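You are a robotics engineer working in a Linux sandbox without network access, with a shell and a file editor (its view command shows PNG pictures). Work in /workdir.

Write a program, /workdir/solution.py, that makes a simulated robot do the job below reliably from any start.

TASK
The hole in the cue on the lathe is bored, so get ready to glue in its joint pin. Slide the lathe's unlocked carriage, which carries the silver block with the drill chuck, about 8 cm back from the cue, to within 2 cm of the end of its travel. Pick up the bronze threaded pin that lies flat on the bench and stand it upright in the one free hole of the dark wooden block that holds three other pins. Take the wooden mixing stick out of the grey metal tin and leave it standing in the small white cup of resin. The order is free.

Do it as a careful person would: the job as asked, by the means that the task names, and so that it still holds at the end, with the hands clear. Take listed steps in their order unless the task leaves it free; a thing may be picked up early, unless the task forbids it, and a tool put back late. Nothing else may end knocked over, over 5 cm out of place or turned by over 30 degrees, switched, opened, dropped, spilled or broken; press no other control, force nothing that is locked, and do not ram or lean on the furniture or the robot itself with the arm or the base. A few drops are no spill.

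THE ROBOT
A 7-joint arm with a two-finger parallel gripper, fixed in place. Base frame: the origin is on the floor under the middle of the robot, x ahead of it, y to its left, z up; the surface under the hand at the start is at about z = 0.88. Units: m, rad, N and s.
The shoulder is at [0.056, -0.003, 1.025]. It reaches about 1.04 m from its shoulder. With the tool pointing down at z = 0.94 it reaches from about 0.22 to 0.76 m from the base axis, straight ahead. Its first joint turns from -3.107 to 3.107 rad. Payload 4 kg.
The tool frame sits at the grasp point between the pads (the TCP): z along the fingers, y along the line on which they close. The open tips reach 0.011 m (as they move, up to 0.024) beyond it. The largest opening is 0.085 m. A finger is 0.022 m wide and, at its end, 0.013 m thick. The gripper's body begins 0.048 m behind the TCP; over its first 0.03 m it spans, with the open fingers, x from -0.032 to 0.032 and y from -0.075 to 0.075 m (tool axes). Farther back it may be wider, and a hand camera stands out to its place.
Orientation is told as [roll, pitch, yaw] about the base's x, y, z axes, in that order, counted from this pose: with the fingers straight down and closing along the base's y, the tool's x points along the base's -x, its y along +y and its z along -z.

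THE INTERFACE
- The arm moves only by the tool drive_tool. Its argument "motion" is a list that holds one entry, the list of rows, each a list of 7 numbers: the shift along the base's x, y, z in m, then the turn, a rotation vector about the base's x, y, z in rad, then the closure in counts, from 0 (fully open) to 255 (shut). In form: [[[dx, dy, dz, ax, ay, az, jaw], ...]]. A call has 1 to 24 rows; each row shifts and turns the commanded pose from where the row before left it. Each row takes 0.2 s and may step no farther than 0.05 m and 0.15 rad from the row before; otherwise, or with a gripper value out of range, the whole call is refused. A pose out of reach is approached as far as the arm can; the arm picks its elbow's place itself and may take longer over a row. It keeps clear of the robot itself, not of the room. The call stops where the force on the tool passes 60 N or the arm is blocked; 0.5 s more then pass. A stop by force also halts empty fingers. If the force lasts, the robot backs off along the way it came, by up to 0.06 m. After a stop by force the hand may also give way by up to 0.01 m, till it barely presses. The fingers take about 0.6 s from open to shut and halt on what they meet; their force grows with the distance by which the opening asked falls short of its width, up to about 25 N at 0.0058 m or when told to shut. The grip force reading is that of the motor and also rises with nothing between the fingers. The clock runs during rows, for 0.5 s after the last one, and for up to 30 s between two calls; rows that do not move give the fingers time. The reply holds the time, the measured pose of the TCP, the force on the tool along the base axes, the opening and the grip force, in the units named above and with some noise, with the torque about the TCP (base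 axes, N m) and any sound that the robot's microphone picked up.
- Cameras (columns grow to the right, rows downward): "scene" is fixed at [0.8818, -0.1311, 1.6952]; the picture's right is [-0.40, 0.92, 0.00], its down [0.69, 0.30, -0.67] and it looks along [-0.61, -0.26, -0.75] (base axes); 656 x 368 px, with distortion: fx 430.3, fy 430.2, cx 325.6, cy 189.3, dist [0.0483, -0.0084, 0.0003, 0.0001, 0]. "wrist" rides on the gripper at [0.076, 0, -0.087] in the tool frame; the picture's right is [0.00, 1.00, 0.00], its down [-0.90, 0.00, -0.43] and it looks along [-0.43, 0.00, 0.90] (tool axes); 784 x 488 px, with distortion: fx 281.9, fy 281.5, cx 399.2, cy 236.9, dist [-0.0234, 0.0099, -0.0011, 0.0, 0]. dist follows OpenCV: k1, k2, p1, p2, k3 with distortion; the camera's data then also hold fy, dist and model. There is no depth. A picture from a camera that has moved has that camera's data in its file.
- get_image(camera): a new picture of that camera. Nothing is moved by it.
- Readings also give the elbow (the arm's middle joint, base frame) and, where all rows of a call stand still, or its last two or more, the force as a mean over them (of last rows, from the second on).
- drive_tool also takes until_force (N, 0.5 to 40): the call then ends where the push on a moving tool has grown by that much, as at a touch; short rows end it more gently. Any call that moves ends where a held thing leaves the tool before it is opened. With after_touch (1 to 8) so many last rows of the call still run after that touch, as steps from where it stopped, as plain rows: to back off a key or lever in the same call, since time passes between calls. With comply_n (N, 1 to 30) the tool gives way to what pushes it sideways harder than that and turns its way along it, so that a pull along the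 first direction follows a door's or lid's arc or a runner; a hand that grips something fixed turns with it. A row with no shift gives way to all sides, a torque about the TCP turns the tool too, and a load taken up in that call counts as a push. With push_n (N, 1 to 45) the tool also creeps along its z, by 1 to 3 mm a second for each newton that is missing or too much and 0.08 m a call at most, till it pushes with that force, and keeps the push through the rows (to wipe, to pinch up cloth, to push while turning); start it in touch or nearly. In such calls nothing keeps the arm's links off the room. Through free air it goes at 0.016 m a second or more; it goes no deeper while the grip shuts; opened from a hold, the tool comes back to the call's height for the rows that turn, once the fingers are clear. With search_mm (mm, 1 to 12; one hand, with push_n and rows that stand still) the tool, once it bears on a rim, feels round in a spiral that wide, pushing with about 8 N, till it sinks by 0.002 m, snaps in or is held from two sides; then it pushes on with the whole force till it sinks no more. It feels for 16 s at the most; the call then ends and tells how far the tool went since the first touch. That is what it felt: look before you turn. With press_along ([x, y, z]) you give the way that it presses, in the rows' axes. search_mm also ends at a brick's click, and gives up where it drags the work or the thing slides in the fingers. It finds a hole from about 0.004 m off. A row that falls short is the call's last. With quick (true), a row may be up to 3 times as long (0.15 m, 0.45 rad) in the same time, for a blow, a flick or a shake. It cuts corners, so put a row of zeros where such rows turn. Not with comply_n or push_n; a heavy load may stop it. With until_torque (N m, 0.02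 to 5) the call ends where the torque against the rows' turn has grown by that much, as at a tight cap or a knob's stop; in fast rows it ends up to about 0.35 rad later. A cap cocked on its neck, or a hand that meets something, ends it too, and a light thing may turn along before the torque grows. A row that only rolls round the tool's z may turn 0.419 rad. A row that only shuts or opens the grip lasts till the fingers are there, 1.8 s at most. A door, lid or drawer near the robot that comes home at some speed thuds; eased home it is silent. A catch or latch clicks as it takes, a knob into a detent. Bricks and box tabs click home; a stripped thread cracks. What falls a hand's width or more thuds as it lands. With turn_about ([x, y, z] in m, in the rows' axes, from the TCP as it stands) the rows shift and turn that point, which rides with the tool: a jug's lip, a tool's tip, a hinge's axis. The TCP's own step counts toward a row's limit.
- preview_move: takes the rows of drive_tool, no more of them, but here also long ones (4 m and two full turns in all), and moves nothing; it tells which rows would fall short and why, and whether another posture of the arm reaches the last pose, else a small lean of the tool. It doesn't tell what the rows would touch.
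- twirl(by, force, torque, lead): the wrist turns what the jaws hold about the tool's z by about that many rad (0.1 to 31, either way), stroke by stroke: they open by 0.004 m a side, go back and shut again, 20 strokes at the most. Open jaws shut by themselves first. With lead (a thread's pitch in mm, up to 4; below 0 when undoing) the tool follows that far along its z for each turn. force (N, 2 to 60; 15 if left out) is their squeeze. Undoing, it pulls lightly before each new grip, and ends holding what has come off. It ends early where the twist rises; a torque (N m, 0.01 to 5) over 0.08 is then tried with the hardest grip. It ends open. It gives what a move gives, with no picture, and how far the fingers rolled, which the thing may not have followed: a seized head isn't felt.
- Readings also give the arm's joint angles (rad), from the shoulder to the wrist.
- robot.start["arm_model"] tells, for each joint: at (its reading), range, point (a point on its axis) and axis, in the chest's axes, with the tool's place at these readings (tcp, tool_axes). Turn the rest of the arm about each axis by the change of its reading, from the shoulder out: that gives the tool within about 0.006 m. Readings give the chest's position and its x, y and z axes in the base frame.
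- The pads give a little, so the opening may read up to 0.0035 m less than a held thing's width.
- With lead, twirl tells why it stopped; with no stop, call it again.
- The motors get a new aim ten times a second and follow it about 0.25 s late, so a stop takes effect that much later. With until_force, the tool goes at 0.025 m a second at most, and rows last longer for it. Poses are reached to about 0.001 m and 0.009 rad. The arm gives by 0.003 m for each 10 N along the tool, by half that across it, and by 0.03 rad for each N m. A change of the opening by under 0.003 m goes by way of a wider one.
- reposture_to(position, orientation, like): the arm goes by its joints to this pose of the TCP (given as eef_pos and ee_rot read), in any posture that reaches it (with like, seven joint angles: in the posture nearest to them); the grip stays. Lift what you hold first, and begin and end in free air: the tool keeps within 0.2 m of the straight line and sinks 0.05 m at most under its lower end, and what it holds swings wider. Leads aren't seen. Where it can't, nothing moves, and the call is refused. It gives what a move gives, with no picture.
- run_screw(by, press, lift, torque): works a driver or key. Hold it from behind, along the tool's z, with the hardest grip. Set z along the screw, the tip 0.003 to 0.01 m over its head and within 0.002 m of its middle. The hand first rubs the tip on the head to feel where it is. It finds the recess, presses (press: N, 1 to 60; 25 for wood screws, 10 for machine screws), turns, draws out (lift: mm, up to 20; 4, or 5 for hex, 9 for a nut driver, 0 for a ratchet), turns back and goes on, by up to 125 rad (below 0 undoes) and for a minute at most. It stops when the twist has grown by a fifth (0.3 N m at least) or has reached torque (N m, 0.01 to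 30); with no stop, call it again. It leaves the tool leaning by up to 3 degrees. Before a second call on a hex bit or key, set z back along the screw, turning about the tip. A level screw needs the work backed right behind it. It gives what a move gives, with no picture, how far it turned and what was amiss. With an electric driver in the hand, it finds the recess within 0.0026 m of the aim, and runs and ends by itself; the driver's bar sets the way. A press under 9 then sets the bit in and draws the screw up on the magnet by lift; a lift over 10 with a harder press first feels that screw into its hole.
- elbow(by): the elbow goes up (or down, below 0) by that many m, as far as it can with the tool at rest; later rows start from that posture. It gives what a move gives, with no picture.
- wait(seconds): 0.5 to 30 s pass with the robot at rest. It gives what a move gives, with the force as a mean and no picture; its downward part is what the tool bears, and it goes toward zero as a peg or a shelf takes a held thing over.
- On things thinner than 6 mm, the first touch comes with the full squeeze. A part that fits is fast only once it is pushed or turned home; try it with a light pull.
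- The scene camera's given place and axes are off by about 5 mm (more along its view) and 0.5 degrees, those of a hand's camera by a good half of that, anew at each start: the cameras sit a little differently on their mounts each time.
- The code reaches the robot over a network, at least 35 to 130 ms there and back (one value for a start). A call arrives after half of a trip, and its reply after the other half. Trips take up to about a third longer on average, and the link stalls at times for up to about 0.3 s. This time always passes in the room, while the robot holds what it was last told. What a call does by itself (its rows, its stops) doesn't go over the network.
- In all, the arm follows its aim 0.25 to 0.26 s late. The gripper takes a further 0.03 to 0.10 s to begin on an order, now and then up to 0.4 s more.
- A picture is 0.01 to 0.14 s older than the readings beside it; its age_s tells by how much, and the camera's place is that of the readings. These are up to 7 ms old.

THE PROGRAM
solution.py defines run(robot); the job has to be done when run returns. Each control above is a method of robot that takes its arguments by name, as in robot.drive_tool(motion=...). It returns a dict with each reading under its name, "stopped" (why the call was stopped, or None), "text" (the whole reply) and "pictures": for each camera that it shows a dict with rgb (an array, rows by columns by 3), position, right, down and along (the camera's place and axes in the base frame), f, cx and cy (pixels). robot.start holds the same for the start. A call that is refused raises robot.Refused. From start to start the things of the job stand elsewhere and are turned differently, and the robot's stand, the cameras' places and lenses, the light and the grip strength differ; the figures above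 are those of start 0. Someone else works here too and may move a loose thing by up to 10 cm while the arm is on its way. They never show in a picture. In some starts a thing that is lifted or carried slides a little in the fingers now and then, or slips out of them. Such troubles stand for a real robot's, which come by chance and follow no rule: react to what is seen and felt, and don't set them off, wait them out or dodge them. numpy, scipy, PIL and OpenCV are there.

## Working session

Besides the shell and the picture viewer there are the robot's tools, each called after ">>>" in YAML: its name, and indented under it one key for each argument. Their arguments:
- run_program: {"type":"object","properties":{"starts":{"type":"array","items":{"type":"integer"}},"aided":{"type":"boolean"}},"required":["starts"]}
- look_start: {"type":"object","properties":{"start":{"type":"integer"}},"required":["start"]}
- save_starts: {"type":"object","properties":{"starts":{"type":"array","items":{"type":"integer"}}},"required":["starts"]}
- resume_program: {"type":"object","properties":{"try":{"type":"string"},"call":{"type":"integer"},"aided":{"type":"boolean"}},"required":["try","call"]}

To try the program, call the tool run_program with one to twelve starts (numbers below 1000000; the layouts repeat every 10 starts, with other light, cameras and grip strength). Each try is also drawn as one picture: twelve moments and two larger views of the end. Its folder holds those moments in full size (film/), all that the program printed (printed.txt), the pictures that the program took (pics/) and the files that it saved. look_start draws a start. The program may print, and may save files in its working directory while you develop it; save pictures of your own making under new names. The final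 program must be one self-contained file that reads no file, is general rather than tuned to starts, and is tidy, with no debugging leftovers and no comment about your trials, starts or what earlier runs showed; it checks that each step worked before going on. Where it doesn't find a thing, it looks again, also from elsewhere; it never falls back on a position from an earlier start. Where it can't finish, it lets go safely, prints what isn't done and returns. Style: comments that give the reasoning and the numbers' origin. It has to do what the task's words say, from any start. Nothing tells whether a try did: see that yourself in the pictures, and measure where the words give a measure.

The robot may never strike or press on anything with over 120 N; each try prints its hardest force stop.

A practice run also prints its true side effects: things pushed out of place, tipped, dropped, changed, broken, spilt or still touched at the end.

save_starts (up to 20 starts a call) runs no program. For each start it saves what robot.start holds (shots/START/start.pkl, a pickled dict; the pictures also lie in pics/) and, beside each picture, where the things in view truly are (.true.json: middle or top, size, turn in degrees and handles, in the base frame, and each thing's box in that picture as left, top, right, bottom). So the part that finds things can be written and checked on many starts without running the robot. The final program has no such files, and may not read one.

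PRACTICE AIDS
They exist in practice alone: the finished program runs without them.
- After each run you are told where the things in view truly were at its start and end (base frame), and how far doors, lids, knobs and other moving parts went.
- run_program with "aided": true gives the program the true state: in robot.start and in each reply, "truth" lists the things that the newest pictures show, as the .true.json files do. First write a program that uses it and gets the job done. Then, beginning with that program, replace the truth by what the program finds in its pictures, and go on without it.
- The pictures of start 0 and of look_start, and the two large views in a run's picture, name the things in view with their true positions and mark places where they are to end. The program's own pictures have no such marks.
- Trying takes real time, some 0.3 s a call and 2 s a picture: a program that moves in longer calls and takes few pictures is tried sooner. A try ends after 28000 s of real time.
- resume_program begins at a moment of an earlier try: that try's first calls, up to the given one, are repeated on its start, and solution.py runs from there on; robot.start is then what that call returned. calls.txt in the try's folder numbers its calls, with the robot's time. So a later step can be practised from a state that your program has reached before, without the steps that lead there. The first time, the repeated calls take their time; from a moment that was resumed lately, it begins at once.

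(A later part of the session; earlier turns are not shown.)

View /workdir/dev/z.png

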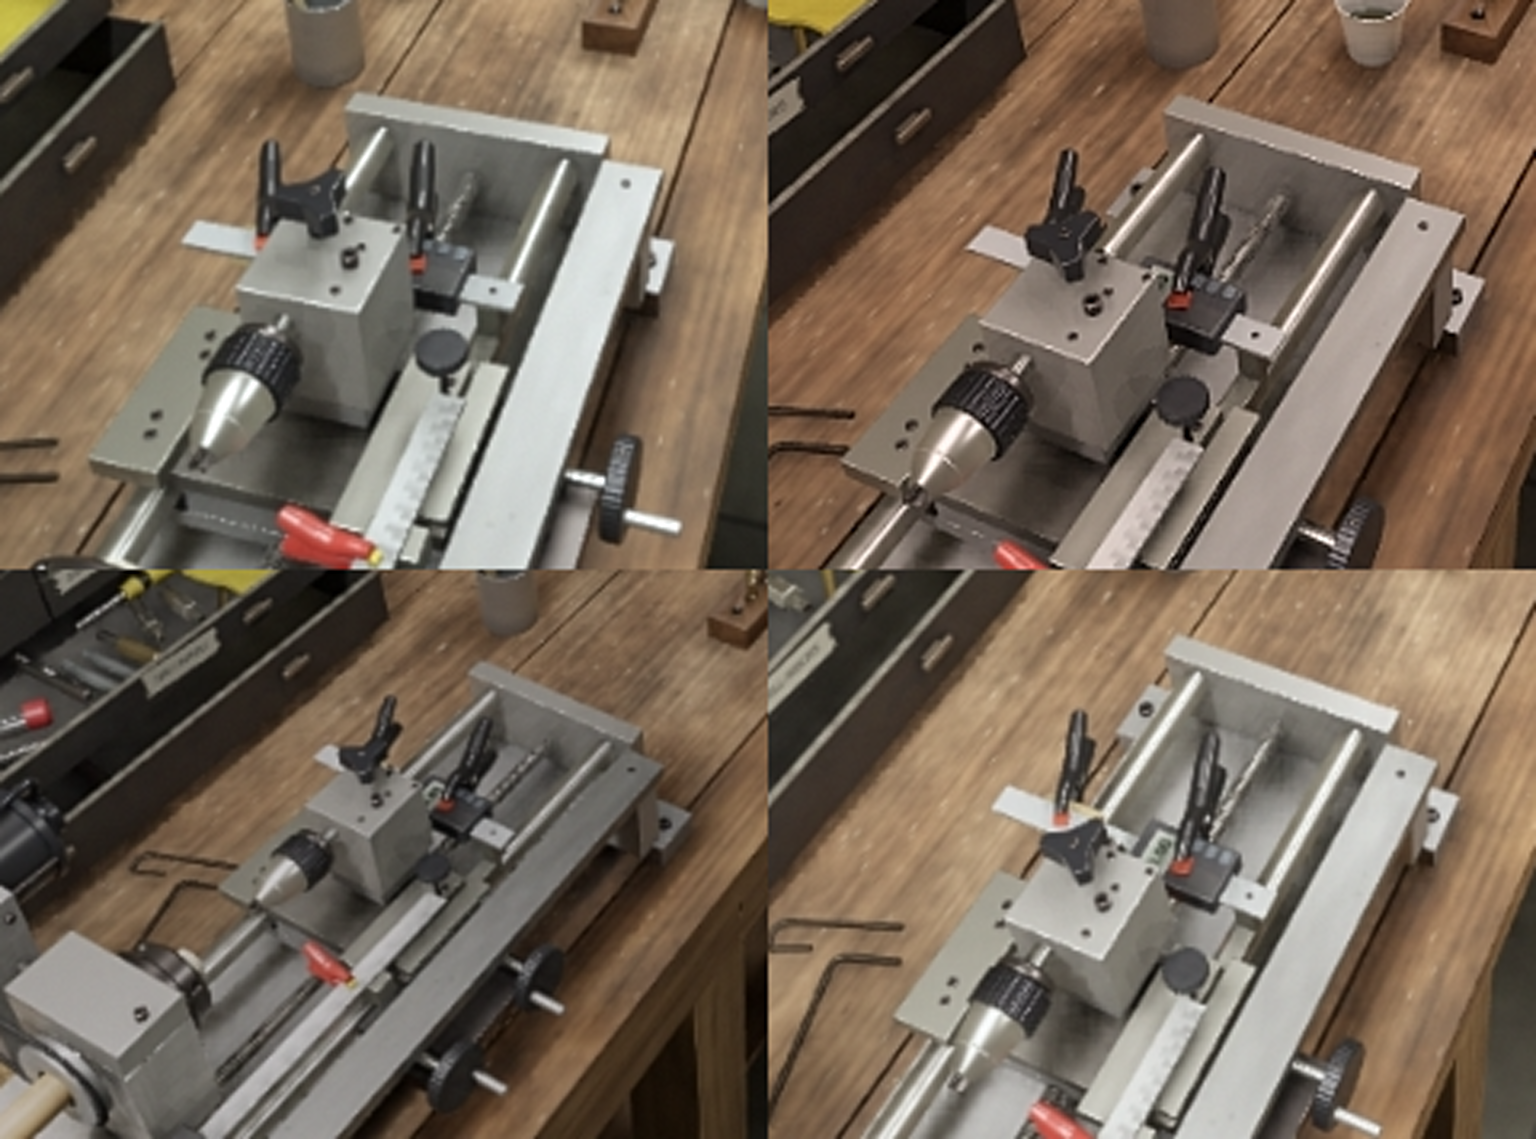

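```bash
cd /workdir
cat > dev/base.py <<'E'
import numpy as np, cv2, pickle, math
from scipy.spatial.transform import Rotation as Rot
np.set_printoptions(precision=4,suppress=True,linewidth=200)
R0=np.diag([-1.,1,-1]); Z=np.array([0,0,1.])
def unit(v): v=np.asarray(v,float); return v/np.linalg.norm(v)
def rot(axis,a): return Rot.from_rotvec(unit(axis)*a).as_matrix()
class Arm:
    def __init__(s,robot):
        s.r=robot; s.jaw=0; s.take(robot.start); s.shots=[]
    def take(s,d):
        s.last=d; s.p=np.array(d['eef_pos']); s.R=Rot.from_euler('xyz',d['ee_rot']).as_matrix()@R0; return d
    def rows(s,p,R,step=0.04,turn=0.12):
        dp=p-s.p; dr=Rot.from_matrix(R@s.R.T).as_rotvec()
        n=max(1,math.ceil(np.linalg.norm(dp)/step),math.ceil(np.linalg.norm(dr)/turn))
        return [[*(dp/n),*(dr/n),s.jaw]]*n
    def move(s,p,R=None,step=0.04,turn=0.12,**kw):
        R=s.R if R is None else R
        rows=s.rows(np.array(p),R,step,turn)
        for i in range(0,len(rows),24):
            d=s.take(s.r.drive_tool(motion=[[[float(x) for x in r] for r in rows[i:i+24]]],**kw))
            if d['stopped']: print('STOP',d['stopped']); break
        print('move err',s.p-p,Rot.from_matrix(R@s.R.T).as_rotvec(),'q',d['joint angles'],'F',d['ft_force'])
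        return d
    def grip(s,j,n=1):
        s.jaw=j; return s.take(s.r.drive_tool(motion=[[[0,0,0,0,0,0,j]]*n]))
    def snap(s,cam='wrist',tag=''):
        d=s.r.get_image(camera=cam)
        pic=d['pictures'][cam]
        s.shots.append(dict(pic=pic,cam=cam,p=s.p.copy(),R=s.R.copy(),tag=tag,truth=d.get('truth'),width=s.last['width']))
        return d
    def save(s): pickle.dump(s.shots,open('shots.pkl','wb'))
def tool(heading,pitch=0.):
    """heading: horizontal direction of tool -x (camera is behind); pitch>0 swings the fingers toward the heading"""
    return rot(Z,heading)@rot([0,1,0],-pitch)@R0
def bench(robot):
    T={t['name']:t for t in (robot.start['truth']['things'] if isinstance(robot.start['truth'],dict) else robot.start['truth'])}
    car=T['lathe carriage']; u=unit(car['axis']); v=np.cross(Z,u); o=np.array(car['centre'])-u*car['now']; o[2]=0
    return T,u,v,(lambda a,b,z:o+a*u+b*v+z*Z),math.atan2(u[1],u[0])
E
cat dev/base.py > solution.py; cat >> solution.py <<'E'
def run(robot):
    import os,sys
    print(os.getcwd(),os.listdir('.'),sys.version,list(robot.start.keys()),[m for m in dir(robot) if not m.startswith('_')])
    A=Arm(robot); T,u,v,L,ang=bench(robot)
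    d=A.move(A.p+[0,0,0.1]); print(d['text'],list(d.keys()),list(d['pictures'].keys()))
    d=A.snap(); print(d['text'],list(d.keys()))
    d=robot.preview_move(motion=[[[0.6,0,0,0,0,0,0],[0,0,0,0,0,3.0,0]]]); print({k:v for k,v in d.items() if k not in('pictures','truth')})
    d=robot.preview_move(motion=[[[0.05,0,0,0,0,0,0],[0,0,0,0,0,1.0,0]]]); print({k:v for k,v in d.items() if k not in('pictures','truth')})
    d=robot.preview_move(motion=[[[0.05,0,0,0,0,0,0],[0,0,0,0,0,-2.0,0]]]); print({k:v for k,v in d.items() if k not in('pictures','truth')})
    A.move(L(-0.45,0,1.25),tool(ang-0.5,-0.3)); A.snap()
    A.move(L(-0.2,0,1.25),tool(ang,0.)); A.snap()
    A.move(L(-0.05,-0.015,1.22),tool(ang,0.)); A.snap()
    A.move(L(0.05,-0.015,1.18),tool(ang,0.)); A.snap()
    A.move(L(0.05,-0.015,1.15),tool(ang,0.5)); A.snap()
    A.move(L(0.05,0.06,1.15),tool(ang-1.2,0.4)); A.snap(); A.snap('scene')
    A.move(L(-0.3,0,1.2),tool(ang-1.2,0.0)); A.snap()
    A.move(L(-0.42,0,1.05),tool(ang-1.2,0.0)); A.snap()
    A.move(L(-0.598,0.03,1.0),tool(ang-1.57,0.0)); A.snap()
    for j in (60,120,180,220,255):
        d=A.grip(j); print(j,d['width'],d['grasp_force'])
    A.snap()
    A.save()
E
```

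```text
(no output)
```

>>> run_program:
  starts: [1]
  aided: true

```text
start 1: the program ran to its end; ended at 27 s after 30 calls; force stops 0; side effects: none; picture: runs/003_start1/film.png
truly, at the start (base frame, m): lathe carriage middle [0.556, 0.106, 0.966], slid to 0.08 (shut 0.0, open 0.11); bronze joint pin middle [0.055, -0.352, 0.885], turned 45.0 degrees; free hole of the pin block top [0.212, -0.227, 0.887], turned -45.0 degrees; wooden mixing stick middle [0.433, -0.32, 0.953], turned 45.0 degrees; mixing cup middle [-0.002, -0.431, 0.905], turned 140.0 degrees; tin of mixing sticks middle [0.417, -0.304, 0.915], turned -45.0 degrees; brass joint pin middle [0.193, -0.245, 0.926], turned -45.0 degrees; steel joint pin middle [0.175, -0.264, 0.926], turned -45.0 degrees; cork sanding block middle [0.29, -0.403, 0.893], turned 30.0 degrees; chest catch middle [0.657, -0.374, 1.131], turned to 0.0 degrees (shut 0.0, open 80.0); steel joint pin middle [0.156, -0.282, 0.926], turned -45.0 degrees; drilled pin block middle [0.184, -0.254, 0.894], turned -45.0 degrees; clamp jaw middle [0.54, -0.033, 1.012], turned to -0.9 degrees (shut -23.0, open 20.0); spring clamp middle [0.54, -0.034, 0.992], turned -112.0 degrees; yellow polishing cloth middle [0.639, -0.346, 0.967]; clamp jaw middle [0.478, 0.023, 1.02], turned to -0.3 degrees (shut -25.0, open 20.0)
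truly, at the end (base frame, m): lathe carriage middle [0.556, 0.106, 0.966], slid to 0.08 (shut 0.0, open 0.11); bronze joint pin middle [0.055, -0.352, 0.885], turned 45.0 degrees; free hole of the pin block top [0.212, -0.227, 0.887], turned -45.0 degrees; wooden mixing stick middle [0.433, -0.32, 0.953], turned 45.0 degrees; mixing cup middle [-0.002, -0.431, 0.905], turned 140.0 degrees; steel joint pin middle [0.156, -0.282, 0.926], turned -45.0 degrees; steel joint pin middle [0.175, -0.264, 0.926], turned -45.0 degrees; brass joint pin middle [0.193, -0.245, 0.926], turned -45.0 degrees; drilled pin block middle [0.184, -0.254, 0.894], turned -45.0 degrees; felt buffing pad middle [0.191, -0.488, 0.902], turned -45.0 degrees; cork sanding block middle [0.29, -0.403, 0.893], turned 30.0 degrees; wax tin lid middle [0.198, -0.636, 0.905], turned -45.0 degrees; tin of cue wax middle [0.198, -0.636, 0.892], turned -45.0 degrees; tin of mixing sticks middle [0.417, -0.304, 0.915], turned -45.0 degrees; paper towel middle [0.064, -0.717, 0.886]
truly, parts that move: lathe carriage slides from 0 (shut) to 110 (open) mm: 80 at the start, 80 to 80 on the way, 80 at the end; chest catch turns from 0 (shut) to 80 (open) degrees: 0 at the start, 0 to 0 on the way, 0 at the end; clamp jaw turns from -23 (shut) to 20 (open) degrees: -0.9 at the start, -0.9 to -0.9 on the way, -0.9 at the end; clamp jaw turns from -25 (shut) to 20 (open) degrees: -0.3 at the start, -0.3 to -0.3 on the way, -0.3 at the end; three-wing lock knob turns from 0 (shut) to 120 (open) degrees: 0 at the start, 0 to 0 on the way, 0 at the end; cross slide slides from 0 (shut) to 8 (open) mm: -0 at the start, -0 to -0 on the way, -0 at the end; carriage thumbscrew turns from 0 (shut) to 120 (open) degrees: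 90 at the start, 90 to 90 on the way, 90 at the end; drill chuck slides from 0 (shut) to 40 (open) mm: 0 at the start, 0 to 0 on the way, 0 at the end
w a turn about the tool's z of: [0.873, -5.585]
chest position: [-0.0001, 0.0, 1.0248]
chest axes: [[1.0, 0.0, 0.0], [0.0, 1.0, 0.0], [0.0, 0.0, 1.0]] ['stopped', 'text', 'time', 'eef_pos', 'ee_rot', 'ft_force', 'wrist_torque', 'width', 'grasp_force', 'joint angles', 'elbow', "joints allow a turn about the tool's z of", 'chest position', 'chest axes', 'truth', 'pictures'] []
taken ['stopped', 'text', 'taken', 'truth', 'pictures']
{'stopped': None, 'text': 'would fall short: row 1, 2 (row 1: joint 6 at its end (1 is at the shoulder); short by 0.517 m and 0.017 rad; no clear posture reaches the last pose from here)', 'would fall short': 'row 1, 2 (row 1: joint 6 at its end (1 is at the shoulder); short by 0.517 m and 0.017 rad; no clear posture reaches the last pose from here)'}
{'stopped': None, 'text': 'every row is in reach', 'every row is in reach': ''}
{'stopped': None, 'text': 'would fall short: row 2 (row 2: joint 6, 7 at its end (1 is at the shoulder); short by 0.002 m and 1.134 rad; another posture of the arm reaches the last pose)', 'would fall short': 'row 2 (row 2: joint 6, 7 at its end (1 is at the shoulder); short by 0.002 m and 1.134 rad; another posture of the arm reaches the last pose)'}
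move err [-0.0046  0.0049  0.0003] [-0.003   0.0002  0.0003] q [-0.45, 0.031, 0.445, 1.216, 0.288, 2.002, -1.854] F [-0.8, 0.4, -1.2]
move err [ 0.0019 -0.0017  0.0029] [ 0.0035 -0.0007  0.0014] q [-0.152, 0.049, 0.164, 1.141, -0.005, 1.951, -2.042] F [-0.4, 0.2, 0.1]
move err [-0.0003  0.0011 -0.0035] [ 0.0064 -0.0035  0.0014] q [0.052, 0.279, 0.065, 0.979, -0.012, 1.888, -2.351] F [-0.1, 0.4, 0.7]
move err [-0.002  -0.0029  0.0017] [-0.0057  0.0028 -0.0066] q [0.164, 0.457, 0.049, 0.827, -0.028, 1.854, -2.477] F [-1.1, -0.2, -0.1]
move err [0.0012 0.0021 0.0018] [-0.0038 -0.0024  0.006 ] q [-0.065, 0.166, 0.017, 1.459, -0.405, 1.208, -2.196] F [0.9, 0.2, -0.5]
move err [ 0.0004  0.0011 -0.0008] [ 0.002   0.0024 -0.0012] q [1.353, 0.901, 2.185, 1.497, -0.89, 1.689, -3.005] F [-0.3, -0.4, -0.4]
move err [ 0.0006  0.0004 -0.0028] [-0.0062 -0.0017 -0.0046] q [1.049, 0.283, 2.155, 1.463, -0.244, 1.836, -2.491] F [0.0, 0.7, 0.1]
move err [ 0.0008 -0.0018  0.0024] [-0.0018  0.0008  0.0024] q [0.963, 0.126, 2.201, 1.901, -0.105, 1.318, -2.292] F [0.5, 0.1, 0.2]
move err [-0.0015 -0.0005 -0.001 ] [ 0.005  -0.0049 -0.0006] q [0.836, -0.19, 2.365, 1.868, 0.152, 1.136, -2.452] F [-0.6, -0.5, 0.4]
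60 0.0653 0.1
120 0.0451 0.0
180 0.0254 0.1
220 0.0115 0.2
255 0.0 19.5
```

```bash
cd /workdir; ls runs/003_start1 runs/003_start1/pics; head -c 2500 runs/003_start1/printed.txt; cat runs/003_start1/calls.txt | cut -c1-150 | head -8
```

```text
runs/003_start1:
calls.txt
film
film.png
pics
printed.txt
shots.pkl
solution.py

runs/003_start1/pics:
000_scene.json
000_scene.png
000_wrist.json
000_wrist.png
002_wrist.json
002_wrist.png
007_wrist.json
007_wrist.png
010_wrist.json
010_wrist.png
012_wrist.json
012_wrist.png
014_wrist.json
014_wrist.png
016_wrist.json
016_wrist.png
019_wrist.json
019_wrist.png
020_scene.json
020_scene.png
022_wrist.json
022_wrist.png
024_wrist.json
024_wrist.png
027_wrist.json
027_wrist.png
033_wrist.json
033_wrist.png
/workdir/runs/003_start1 ['.link', 'solution.py', 'printed.txt', 'pics'] 3.13.15 (main, Aug  5 2026, 12:25:43) [GCC 15.3.0] ['stopped', 'text', 'time', 'eef_pos', 'ee_rot', 'ft_force', 'wrist_torque', 'width', 'grasp_force', 'joint angles', 'elbow', 'chest position', 'chest axes', 'truth', 'pictures', 'arm_model'] ['Refused', 'start']
move err [ 0.0037 -0.0025 -0.0018] [0.002 0.001 0.   ] q [-0.442, 0.3, 0.438, 0.916, -0.134, 1.946, -2.328] F [0.4, 0.2, 0.2]
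time: 1.2
eef_pos: [0.3791, -0.2681, 1.2314]
ee_rot: [-0.002, -0.001, 0.0]
ft_force: [0.4, 0.2, 0.2]
wrist_torque: [-0.01, 0.02, -0.01]
width: 0.0853
grasp_force: 0.1
joint angles: [-0.442, 0.3, 0.438, 0.916, -0.134, 1.946, -2.328]
elbow: [0.1723, -0.0587, 1.4244]
joints allow a turn about the tool's z of: [0.873, -5.585]
chest position: [-0.0001, 0.0, 1.0248]
chest axes: [[1.0, 0.0, 0.0], [0.0, 1.0, 0.0], [0.0, 0.0, 1.0]] ['stopped', 'text', 'time', 'eef_pos', 'ee_rot', 'ft_force', 'wrist_torque', 'width', 'grasp_force', 'joint angles', 'elbow', "joints allow a turn about the tool's z of", 'chest position', 'chest axes', 'truth', 'pictures'] []
taken ['stopped', 'text', 'taken', 'truth', 'pictures']
{'stopped': None, 'text': 'would fall short: row 1, 2 (row 1: joint 6 at its end (1 is at the shoulder); short by 0.517 m and 0.017 rad; no clear posture reaches the last pose from here)', 'would fall short': 'row 1, 2 (row 1: joint 6 at its end (1 is at the shoulder); short by 0.517 m and 0.017 rad; no clear posture reaches the last pose from here)'}
{'stopped': None, 'text': 'every row is in reach', 'every row is in reach': ''}
{'stopped': None, 'text': 'would fall short: row 2 (row 2: joint 6, 7 at its end (1 is at the shoulder); short by 0.002 m and 1.134 rad; another posture of the arm reaches the last pose)', 'would fall short': 'row 2 (row 2: joint 6, 7 at its end (1 is at the shoulder); short by 0.002 m and 1.134 rad; another posture of the arm reaches the last pose)'}
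move err [-0.0046  0.0049  0.0003] [-0.003   0.0002  0.0003] q [-0.45, 0.031, 0.445, 1.216, 0.288, 2.002, -1.854] F [-0.8, 0.4, -1.2]
move err [ 0.0019 -0.0017  0.0029] [ 0.0035 -0.0007  0.0014] q [-0.152, 0.049, 0.164, 1.141, -0.005, 1.951, -2.042] F [-0.4, 0.2, 0.1]
move err [-0.0003  0.0011 -0.0035] [ 0.0064 -0.0035  0.0014] q [0.052, 0.279, 0.065, 0.979, -0.012, 1.888, -2.351] F [-0.1, 0.4, 0.7]
move err [-0.002  -0.0029  0.0017] [-0.0057  0.0028 -0.0066] q [0.164, 0.457, 0.049, 0.827, -0.028, 1.854, -2.477] F [-1.1, -0.2, -0.1]
1 1.2 s drive_tool
2 1.2 s get_image
3 1.3 s preview_move
4 1.3 s preview_move
5 1.4 s preview_move
6 2.9 s drive_tool
7 3.0 s get_image
8 5.7 s drive_tool
```

```bash
cd /workdir; cat > dev/mont.py <<'E'
import sys,cv2,numpy as np
out,cols,scale=sys.argv[1],int(sys.argv[2]),float(sys.argv[3]); fs=sys.argv[4:]
ims=[cv2.imread(f) for f in fs]
h=max(i.shape[0] for i in ims); w=max(i.shape[1] for i in ims)
ims=[cv2.copyMakeBorder(i,0,h-i.shape[0],0,w-i.shape[1],cv2.BORDER_CONSTANT) for i in ims]
for f,i in zip(fs,ims): cv2.putText(i,'/'.join(f.split('/')[-3:])[-36:],(4,16),0,0.55,(0,255,255),1,cv2.LINE_AA)
while len(ims)%cols: ims.append(np.zeros_like(ims[0]))
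m=np.vstack([np.hstack(ims[i:i+cols]) for i in range(0,len(ims),cols)])
cv2.imwrite(out,cv2.resize(m,None,fx=scale,fy=scale,interpolation=cv2.INTER_AREA if scale<1 else cv2.INTER_CUBIC))
E
P=runs/003_start1/pics; python3 dev/mont.py dev/m1.png 2 1 $P/{012,014,016,019}_wrist.png; python3 dev/mont.py dev/m2.png 2 1 $P/{022,024,027,033}_wrist.png
```

```text
(no output)
```

View /workdir/dev/m1.png

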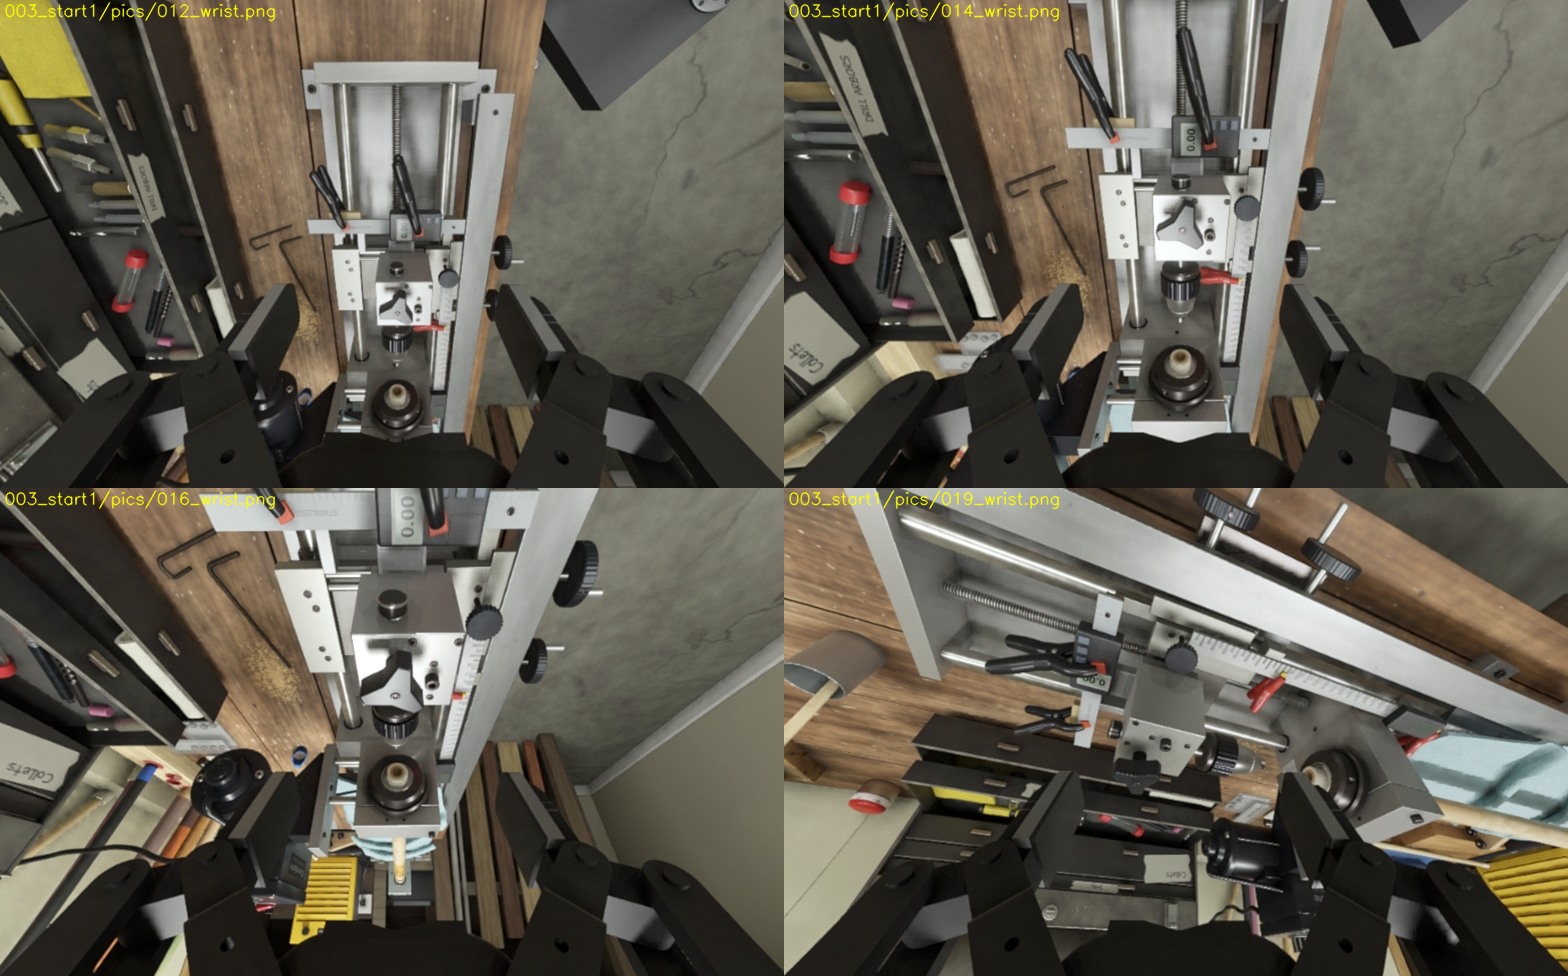

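View /workdir/dev/m2.png

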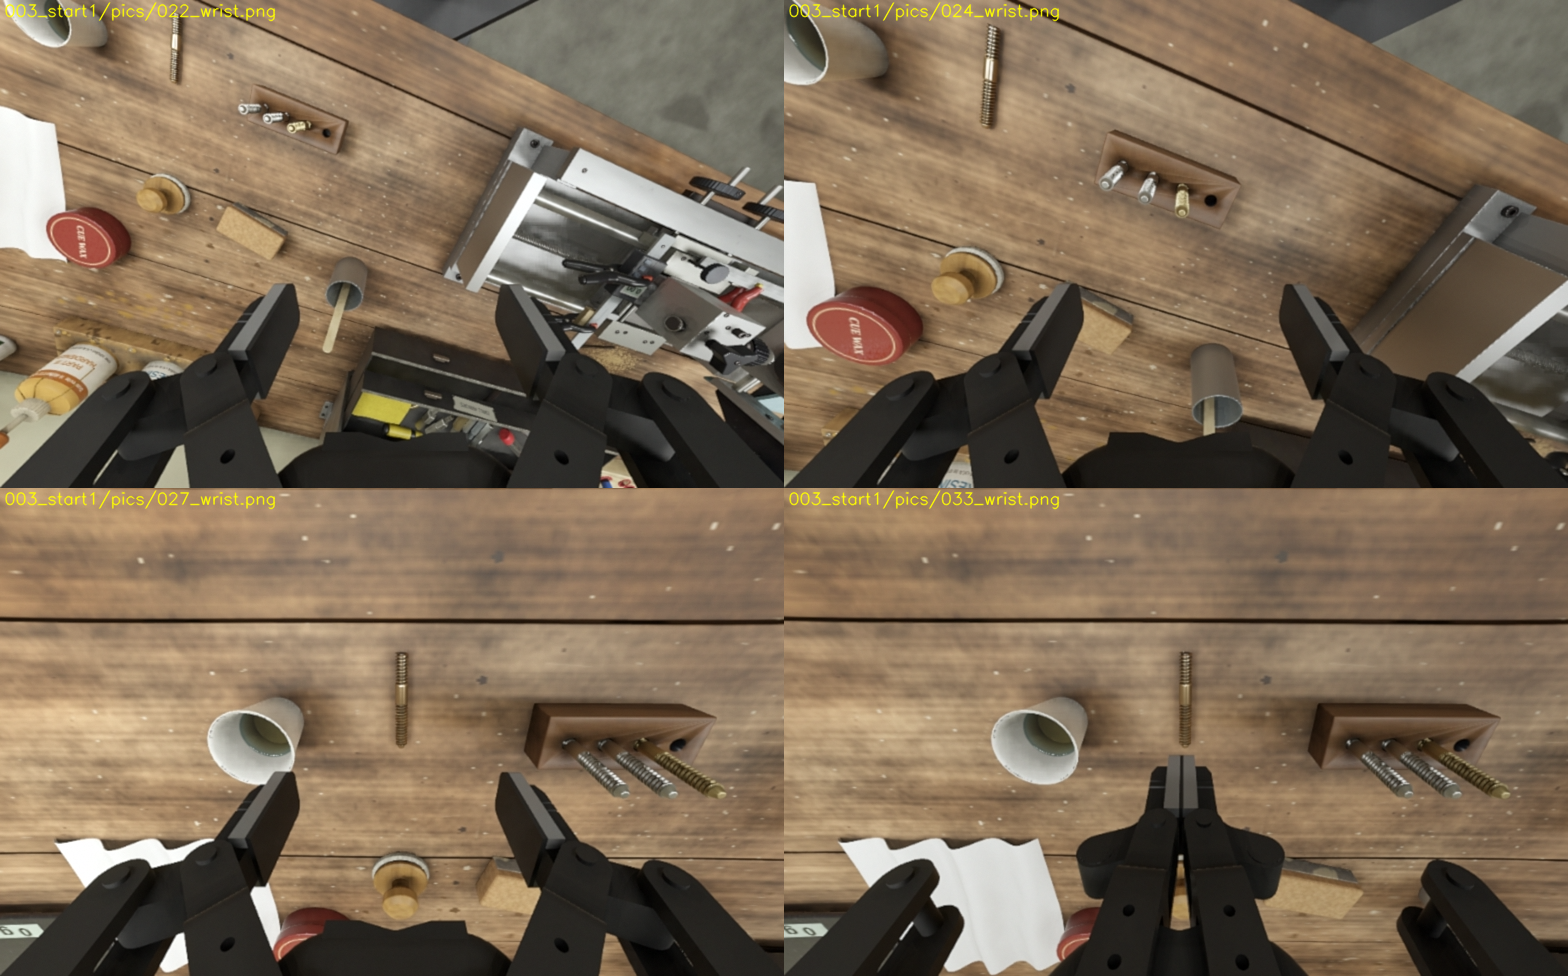

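```bash
cd /workdir; cat > dev/viz.py <<'E'
import sys; sys.path.insert(0,'/workdir/dev')
from base import *
import json
def camR(c): return np.array([c['right'],c['down'],c['along']],float)
def project(c,P):
    q=(np.asarray(P,float)-c['position'])@camR(c).T
    x=q[...,0]/q[...,2]; y=q[...,1]/q[...,2]; r2=x*x+y*y
    k1,k2,p1,p2,k3=c['dist']; s=1+r2*(k1+r2*(k2+r2*k3))
    return np.stack([c['f']*(x*s+2*p1*x*y+p2*(r2+2*x*x))+c['cx'],c['fy']*(y*s+p1*(r2+2*y*y)+2*p2*x*y)+c['cy']],-1)
def rectify(c,o,e1,e2,a,b,res):
    A,B=np.meshgrid(np.arange(a[0],a[1],res),np.arange(b[0],b[1],res))
    uv=project(c,o+A[...,None]*e1+B[...,None]*e2).astype(np.float32)
    return cv2.remap(c['rgb'],uv[...,0],uv[...,1],cv2.INTER_CUBIC)
def truth(start):
    T={}
    for c in ['scene','wrist']:
        for t in json.load(open(f'/workdir/shots/{start%10}/pics/000_{c}.true.json'))['things']: T.setdefault(t['name'],t)
    car=T['lathe carriage']; u=unit(car['axis']); v=np.cross(Z,u); o=np.array(car['centre'])-u*car['now']; o[2]=0
    return T,u,v,(lambda a,b,z:o+a*u+b*v+z*Z)
def grid(im,a,b,res,step=0.02):
    im=im.copy()
    for x in np.arange(np.ceil(a[0]/step)*step,a[1],step):
        i=int(round((x-a[0])/res)); cv2.line(im,(i,0),(i,8),(255,255,0),1); cv2.putText(im,'%d'%round(x*1000),(i-10,20),0,0.35,(255,255,0),1)
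        for y in np.arange(np.ceil(b[0]/step)*step,b[1],step):
            cv2.circle(im,(i,int(round((y-b[0])/res))),1,(0,255,0),-1)
    for y in np.arange(np.ceil(b[0]/step)*step,b[1],step):
        j=int(round((y-b[0])/res)); cv2.putText(im,'%d'%round(y*1000),(0,j+4),0,0.35,(255,255,0),1)
    return im
def save(f,im): cv2.imwrite(f,im[...,::-1] if im.ndim==3 else im)
E
python3 - <<'E'
import sys; sys.path.insert(0,'dev')
from viz import *
for i in range(20):
    d=pickle.load(open(f'shots/{i}/start.pkl','rb')); c=d['pictures']['wrist'] if 'pictures' in d else d['wrist']
    R=Rot.from_euler('xyz',d['ee_rot']).as_matrix()@R0
    print(i,(c['position']-d['eef_pos'])@R,c['along']@R,c['right']@R,c['cx'],c['cy'],c['dist'])
S=pickle.load(open('runs/003_start1/shots.pkl','rb')); T,u,v,L=truth(1)
a=(-0.09,0.07);b=(-0.02,0.17);res=0.0004
ims=[grid(rectify(S[k]['pic'],L(0,0,1.073),v,u,a,b,res),a,b,res) for k in (3,4,5)]
save('dev/m1.png',np.hstack(ims))
E
```

```text
0 [ 0.0756 -0.0009 -0.0874] [-0.4294  0.0024  0.9031] [ 0.0003  1.     -0.0026] 399.2 236.9 [-0.0234  0.0099 -0.0011  0.      0.    ]
1 [ 0.0766 -0.0012 -0.0873] [-0.4311  0.0006  0.9023] [-0.0004  1.     -0.0008] 399.2 236.9 [-0.0234  0.0099 -0.0011  0.      0.    ]
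2 [ 0.0752  0.0009 -0.0877] [-0.4309  0.0015  0.9024] [ 0.0002  1.     -0.0017] 399.2 236.9 [-0.0234  0.0099 -0.0011  0.      0.    ]
3 [ 0.0764 -0.0016 -0.0874] [-0.4302  0.0007  0.9027] [ 0.0006  1.     -0.0006] 399.2 236.9 [-0.0234  0.0099 -0.0011  0.      0.    ]
4 [ 0.0759  0.0011 -0.0874] [-0.4313  0.      0.9022] [0.001  1.     0.0005] 399.2 236.9 [-0.0234  0.0099 -0.0011  0.      0.    ]
5 [ 0.0762  0.0012 -0.0872] [-0.4311  0.0004  0.9023] [-0.0009  1.     -0.0009] 399.2 236.9 [-0.0234  0.0099 -0.0011  0.      0.    ]
6 [ 0.0756 -0.0003 -0.0872] [-0.4282  0.0014  0.9037] [ 0.0007  1.     -0.0013] 399.2 236.9 [-0.0234  0.0099 -0.0011  0.      0.    ]
7 [ 0.0776 -0.0002 -0.0872] [-0.4314  0.0007  0.9021] [ 0.0013  1.     -0.0001] 399.2 236.9 [-0.0234  0.0099 -0.0011  0.      0.    ]
8 [ 0.0754  0.001  -0.0875] [-0.4314  0.0001  0.9022] [0.0007 1.     0.0001] 399.2 236.9 [-0.0234  0.0099 -0.0011  0.      0.    ]
9 [ 0.0775  0.     -0.0872] [-0.43    0.      0.9028] [-0.0017  1.     -0.0008] 399.2 236.9 [-0.0234  0.0099 -0.0011  0.      0.    ]
10 [ 0.0763  0.001  -0.0871] [-0.4299 -0.0015  0.9029] [-0.0008  1.      0.0013] 399.2 236.9 [-0.0234  0.0099 -0.0011  0.      0.    ]
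11 [ 0.0758 -0.0008 -0.087 ] [-0.4315 -0.0015  0.9021] [-0.0013  1.      0.001 ] 399.2 236.9 [-0.0234  0.0099 -0.0011  0.      0.    ]
12 [ 0.0774  0.0005 -0.0875] [-0.4309 -0.0014  0.9024] [-0.0009  1.      0.0012] 399.2 236.9 [-0.0234  0.0099 -0.0011  0.      0.    ]
13 [ 0.0757 -0.001  -0.0872] [-0.4303  0.0004  0.9026] [-0.0004  1.     -0.0005] 399.2 236.9 [-0.0234  0.0099 -0.0011  0.      0.    ]
14 [ 0.0772  0.0003 -0.0874] [-0.4293  0.0014  0.9031] [ 0.0008  1.     -0.0011] 399.2 236.9 [-0.0234  0.0099 -0.0011  0.      0.    ]
15 [ 0.0756 -0.0003 -0.0872] [-0.4308 -0.0003  0.9024] [-0.0002  1.      0.0002] 399.2 236.9 [-0.0234  0.0099 -0.0011  0.      0.    ]
16 [ 0.077   0.0004 -0.0871] [-0.4321 -0.0006  0.9018] [-0.0001  1.      0.0006] 399.2 236.9 [-0.0234  0.0099 -0.0011  0.      0.    ]
17 [ 0.0752 -0.0011 -0.0872] [-0.4307 -0.0002  0.9024] [0.0005 1.     0.0004] 399.2 236.9 [-0.0234  0.0099 -0.0011  0.      0.    ]
18 [ 0.0761 -0.0015 -0.0875] [-0.4296 -0.0002  0.9031] [0.     1.     0.0003] 399.2 236.9 [-0.0234  0.0099 -0.0011  0.      0.    ]
19 [ 0.0776 -0.0003 -0.0875] [-0.4297  0.0002  0.903 ] [0.0014 1.     0.0005] 399.2 236.9 [-0.0234  0.0099 -0.0011  0.      0.    ]
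```

View /workdir/dev/m1.png

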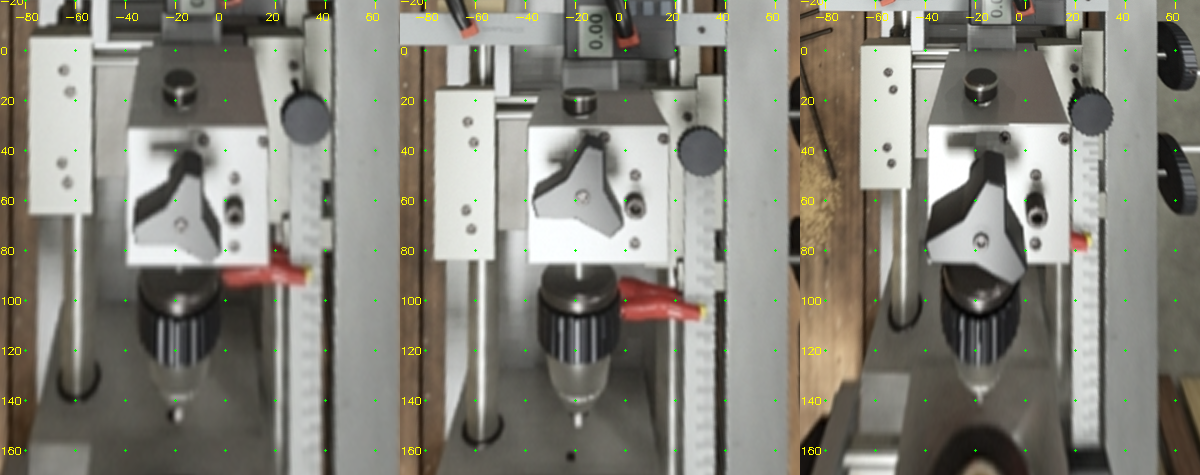

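```bash
cd /workdir; cat > dev/t_cal.py <<'E'
import sys; sys.path.insert(0,'dev')
from viz import *
from scipy.optimize import least_squares
import time
S=[s for s in pickle.load(open(sys.argv[1],'rb')) if s['cam']=='wrist']
for s in S:
    c=s['pic']; R=s['R']
    print((c['position']-s['p'])@R,c['position']-s['p']-R@[0.076,0,-0.0873],c['along']@R,c['right']@R,c['age_s'])
E
python3 dev/t_cal.py runs/003_start1/shots.pkl
cat dev/base.py > solution.py; cat >> solution.py <<'E'
def run(robot):
    A=Arm(robot); T,u,v,L,ang=bench(robot)
    def show(d,t): print(t,d['time'],d['eef_pos'],d['ee_rot'],d['ft_force'],d['wrist_torque'],d['joint angles'])
    show(robot.start,'start')
    for r in ([0.04,0,0,0,0,0,0],[0,0.04,0,0,0,0.1,0],[0,0,0.02,0,-0.1,0,0],[0,0,-0.01,0,0,0,0]):
        show(robot.drive_tool(motion=[[r]*3]),r)
        for k in range(3): show(robot.drive_tool(motion=[[[0]*7]]),'  zero')
        show(robot.wait(seconds=1.0),'  wait')
    for k in range(6): show(robot.drive_tool(motion=[[[0.0005,0,0,0,0,0,0]]+[[0]*7]*2]),'small')
    for k in range(6): show(robot.drive_tool(motion=[[[-0.0005,0,0,0,0,0,0]]+[[0]*7]*2]),'small')
    A.take(robot.wait(seconds=0.5))
    def go(p,R):
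        A.move(p,R); A.take(robot.wait(seconds=0.8)); A.snap()
    for (a,b,z,h,pi) in [(-0.5,0,1.2,-1.57,-0.3),(-0.5,0,1.15,-0.8,-0.3),(-0.5,0,1.1,0,-0.2),(-0.5,0,1.1,-1.57,0.1),(-0.5,0,1.1,-2.4,-0.2),(-0.5,0,1.1,-3.0,-0.4),(-0.45,0.05,1.1,-2.0,-0.7),(-0.45,0.0,1.02,-1.57,-0.4),(-0.6,0.03,1.0,-1.57,-0.4)]:
        go(L(a,b,z),tool(ang+h,pi))
    A.save()
E
```

```text
[ 0.0768 -0.0013 -0.0878] [-0.0008 -0.0013  0.0005] [-0.431   0.0003  0.9023] [-0.0008  1.     -0.0007] 0.019
[ 0.0775 -0.0012 -0.0871] [-0.0011 -0.0016  0.0003] [-0.4315  0.0006  0.9021] [-0.0016  1.     -0.0014] 0.021
[ 0.0773 -0.0006 -0.0873] [-0.0005 -0.0013 -0.    ] [-0.4312 -0.0007  0.9022] [-0.0014  1.      0.0001] 0.032
[ 0.0776 -0.0009 -0.0873] [-0.0005 -0.0018 -0.    ] [-0.4314 -0.0003  0.9022] [-0.0012  1.     -0.0002] 0.046
[ 0.0771 -0.0007 -0.0876] [-0.0003 -0.0013  0.0003] [-0.4322 -0.0012  0.9018] [-0.0011  1.      0.0008] 0.016
[ 0.0767 -0.0008 -0.0876] [ 0.     -0.0012 -0.0001] [-0.4305 -0.0003  0.9026] [-0.0011  1.     -0.0001] 0.016
[ 0.0762 -0.0014 -0.0874] [-0.0007 -0.0012 -0.    ] [-0.4311 -0.0001  0.9023] [-0.0014  1.     -0.0006] 0.033
[ 0.0763 -0.0012 -0.0874] [-0.0007 -0.001   0.0001] [-0.4318 -0.0007  0.902 ] [-0.0023  1.     -0.0002] 0.047
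[ 0.0762 -0.0011 -0.0875] [-0.0006 -0.0009  0.0002] [-0.4312 -0.0017  0.9023] [-0.0013  1.      0.0012] 0.048
[ 0.0757 -0.001  -0.0874] [-0.0005 -0.0009  0.0001] [-0.4305 -0.0001  0.9026] [-0.0013  1.0001 -0.0005] 0.036
[ 0.0758 -0.0012 -0.0874] [-0.0007 -0.001   0.0001] [-0.4304  0.0012  0.9026] [-0.0009  1.0001 -0.0018] 0.027
```

>>> run_program:
  starts: [2]
  aided: true

```text
start 2: the program ran to its end; ended at 63 s after 60 calls; force stops 0; side effects: none; picture: runs/004_start2/film.png
truly, at the start (base frame, m): lathe carriage middle [0.419, 0.568, 0.966], slid to 0.08 (shut 0.0, open 0.11); bronze joint pin middle [0.388, -0.11, 0.885], turned 90.0 degrees; free hole of the pin block top [0.41, 0.089, 0.887], turned 0.0 degrees; wooden mixing stick middle [0.632, 0.18, 0.953], turned 90.0 degrees; mixing cup middle [0.283, -0.112, 0.905], turned 170.0 degrees; brass joint pin middle [0.41, 0.063, 0.926], turned 0.0 degrees; steel joint pin middle [0.41, 0.037, 0.926], turned 0.0 degrees; steel joint pin middle [0.41, 0.011, 0.926], turned 0.0 degrees; drilled pin block middle [0.41, 0.05, 0.894], turned 0.0 degrees; tin of mixing sticks middle [0.61, 0.18, 0.915], turned 0.0 degrees; clamp jaw middle [0.422, 0.454, 1.02], turned to -0.3 degrees (shut -25.0, open 20.0); cork sanding block middle [0.59, 0.02, 0.893], turned 75.0 degrees; spring clamp middle [0.422, 0.454, 0.995], turned -73.0 degrees; readout unit button middle [0.401, 0.475, 1.017], slid to -0.0 (shut 0.0, open 0.002); readout zero button middle [0.41, 0.475, 1.017], slid to -0.0 (shut 0.0, open 0.002); clamp jaw middle [0.506, 0.458, 1.012], turned to -0.9 degrees (shut -23.0, open 20.0)
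truly, at the end (base frame, m): lathe carriage middle [0.419, 0.568, 0.966], slid to 0.08 (shut 0.0, open 0.11); bronze joint pin middle [0.388, -0.11, 0.885], turned 90.0 degrees; free hole of the pin block top [0.41, 0.089, 0.887], turned 0.0 degrees; wooden mixing stick middle [0.632, 0.18, 0.953], turned 90.0 degrees; mixing cup middle [0.283, -0.112, 0.905], turned 170.0 degrees; steel joint pin middle [0.41, 0.011, 0.926], turned 0.0 degrees; steel joint pin middle [0.41, 0.037, 0.926], turned 0.0 degrees; brass joint pin middle [0.41, 0.063, 0.926], turned 0.0 degrees; drilled pin block middle [0.41, 0.05, 0.894], turned 0.0 degrees; felt buffing pad middle [0.58, -0.11, 0.902], turned 0.0 degrees; cork sanding block middle [0.59, 0.02, 0.893], turned 75.0 degrees; wax tin lid middle [0.69, -0.21, 0.905], turned 0.0 degrees; tin of cue wax middle [0.69, -0.21, 0.892], turned 0.0 degrees; tin of mixing sticks middle [0.61, 0.18, 0.915], turned 0.0 degrees; paper towel middle [0.652, -0.361, 0.886]
truly, parts that move: lathe carriage slides from 0 (shut) to 110 (open) mm: 80 at the start, 80 to 80 on the way, 80 at the end; clamp jaw turns from -25 (shut) to 20 (open) degrees: -0.3 at the start, -0.3 to -0.3 on the way, -0.3 at the end; readout unit button slides from 0 (shut) to 2 (open) mm: -0 at the start, -0 to -0 on the way, -0 at the end; readout zero button slides from 0 (shut) to 2 (open) mm: -0 at the start, -0 to -0 on the way, -0 at the end; clamp jaw turns from -23 (shut) to 20 (open) degrees: -0.9 at the start, -0.9 to -0.9 on the way, -0.9 at the end; three-wing lock knob turns from 0 (shut) to 120 (open) degrees: 0 at the start, 0 to 0 on the way, 0 at the end; cross slide slides from 0 (shut) to 8 (open) mm: -0 at the start, -0 to -0 on the way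, -0 at the end; clamp jaw turns from -25 (shut) to 20 (open) degrees: -0.3 at the start, -0.3 to -0.3 on the way, -0.3 at the end
0.2474, 1.163] [-0.093, -0.281, 0.311] [0.1, -0.7, -0.4] [-0.02, 0.0, -0.01] [0.386, 0.253, -0.367, 1.251, 0.291, 1.435, 2.698]
small 26.0 [0.4756, 0.2475, 1.1631] [-0.093, -0.283, 0.311] [0.0, -0.2, -0.9] [-0.05, 0.01, -0.01] [0.386, 0.253, -0.367, 1.251, 0.291, 1.435, 2.698]
small 27.1 [0.4766, 0.2481, 1.1629] [-0.093, -0.281, 0.311] [0.2, 0.1, -0.4] [-0.02, 0.03, 0.0] [0.387, 0.255, -0.367, 1.248, 0.291, 1.436, 2.698]
small 28.3 [0.4761, 0.2491, 1.1631] [-0.093, -0.281, 0.311] [0.1, 0.2, 0.0] [0.0, -0.03, -0.04] [0.389, 0.255, -0.368, 1.248, 0.293, 1.436, 2.697]
small 29.4 [0.4757, 0.2489, 1.1629] [-0.093, -0.283, 0.311] [-0.5, -0.1, -0.5] [0.03, 0.0, 0.03] [0.389, 0.255, -0.368, 1.251, 0.293, 1.435, 2.697]
small 30.6 [0.4757, 0.2489, 1.1628] [-0.093, -0.281, 0.311] [0.5, 0.0, 0.2] [0.0, 0.0, -0.04] [0.389, 0.255, -0.368, 1.251, 0.293, 1.435, 2.697]
small 31.8 [0.4757, 0.2489, 1.1629] [-0.093, -0.281, 0.311] [0.2, -0.4, -0.8] [0.01, -0.04, 0.0] [0.389, 0.255, -0.368, 1.251, 0.293, 1.435, 2.697]
small 32.9 [0.4755, 0.2474, 1.1628] [-0.093, -0.283, 0.311] [-0.8, 0.0, 0.3] [-0.02, -0.02, -0.01] [0.386, 0.251, -0.368, 1.255, 0.291, 1.433, 2.698]
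small 34.0 [0.474, 0.2478, 1.1628] [-0.093, -0.283, 0.311] [-0.2, 0.6, -0.3] [0.02, 0.01, 0.01] [0.387, 0.25, -0.368, 1.257, 0.291, 1.433, 2.697]
move err [ 0.0021  0.0232 -0.0037] [-0.0056  0.0579 -0.0239] q [-0.133, 0.326, -0.257, 1.021, 0.059, 2.046, 3.067] F [0.7, 0.4, 0.2]
move err [0.0018 0.0144 0.0345] [-0.0086  0.0413  0.5644] q [-0.393, 0.4, -0.771, 1.051, 0.274, 2.049, 3.067] F [0.1, -0.2, 0.4]
move err [0.0017 0.0125 0.0691] [ 0.0505 -0.0191  1.1441] q [-0.572, 0.517, -1.246, 1.129, 0.49, 2.053, 3.058] F [-0.6, 0.4, 0.2]
move err [-0.0006 -0.001  -0.0027] [ 0.002  0.005 -0.004] q [-1.222, 0.346, -1.571, 1.639, 0.387, 1.41, 2.77] F [0.3, 0.2, -0.1]
move err [-0.0007 -0.0002  0.0011] [-0.0027  0.0015  0.0004] q [-0.906, 0.415, -1.154, 1.428, 0.201, 1.635, 2.084] F [0.1, -0.5, 0.1]
move err [-0.0006  0.0006  0.0006] [ 0.0026 -0.0043 -0.0001] q [-1.061, 0.368, -1.042, 1.497, -0.073, 1.531, 1.754] F [-0.3, 0.6, -0.2]
move err [ 0.0003  0.0006 -0.0008] [-0.0021  0.001   0.0017] q [-0.684, 0.724, -1.192, 1.304, 0.105, 1.97, 2.176] F [-0.5, -0.1, -0.1]
move err [ 0.002  -0.002  -0.0015] [ 0.0046 -0.005  -0.0062] q [-0.555, 0.773, -1.251, 1.407, 0.482, 1.792, 2.461] F [1.4, 0.3, -0.3]
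move err [0.0006 0.0022 0.0012] [-0.0064 -0.     -0.0015] q [-0.934, 0.789, -1.318, 1.517, 0.599, 1.794, 2.719] F [0.2, -0.6, 0.3]
```

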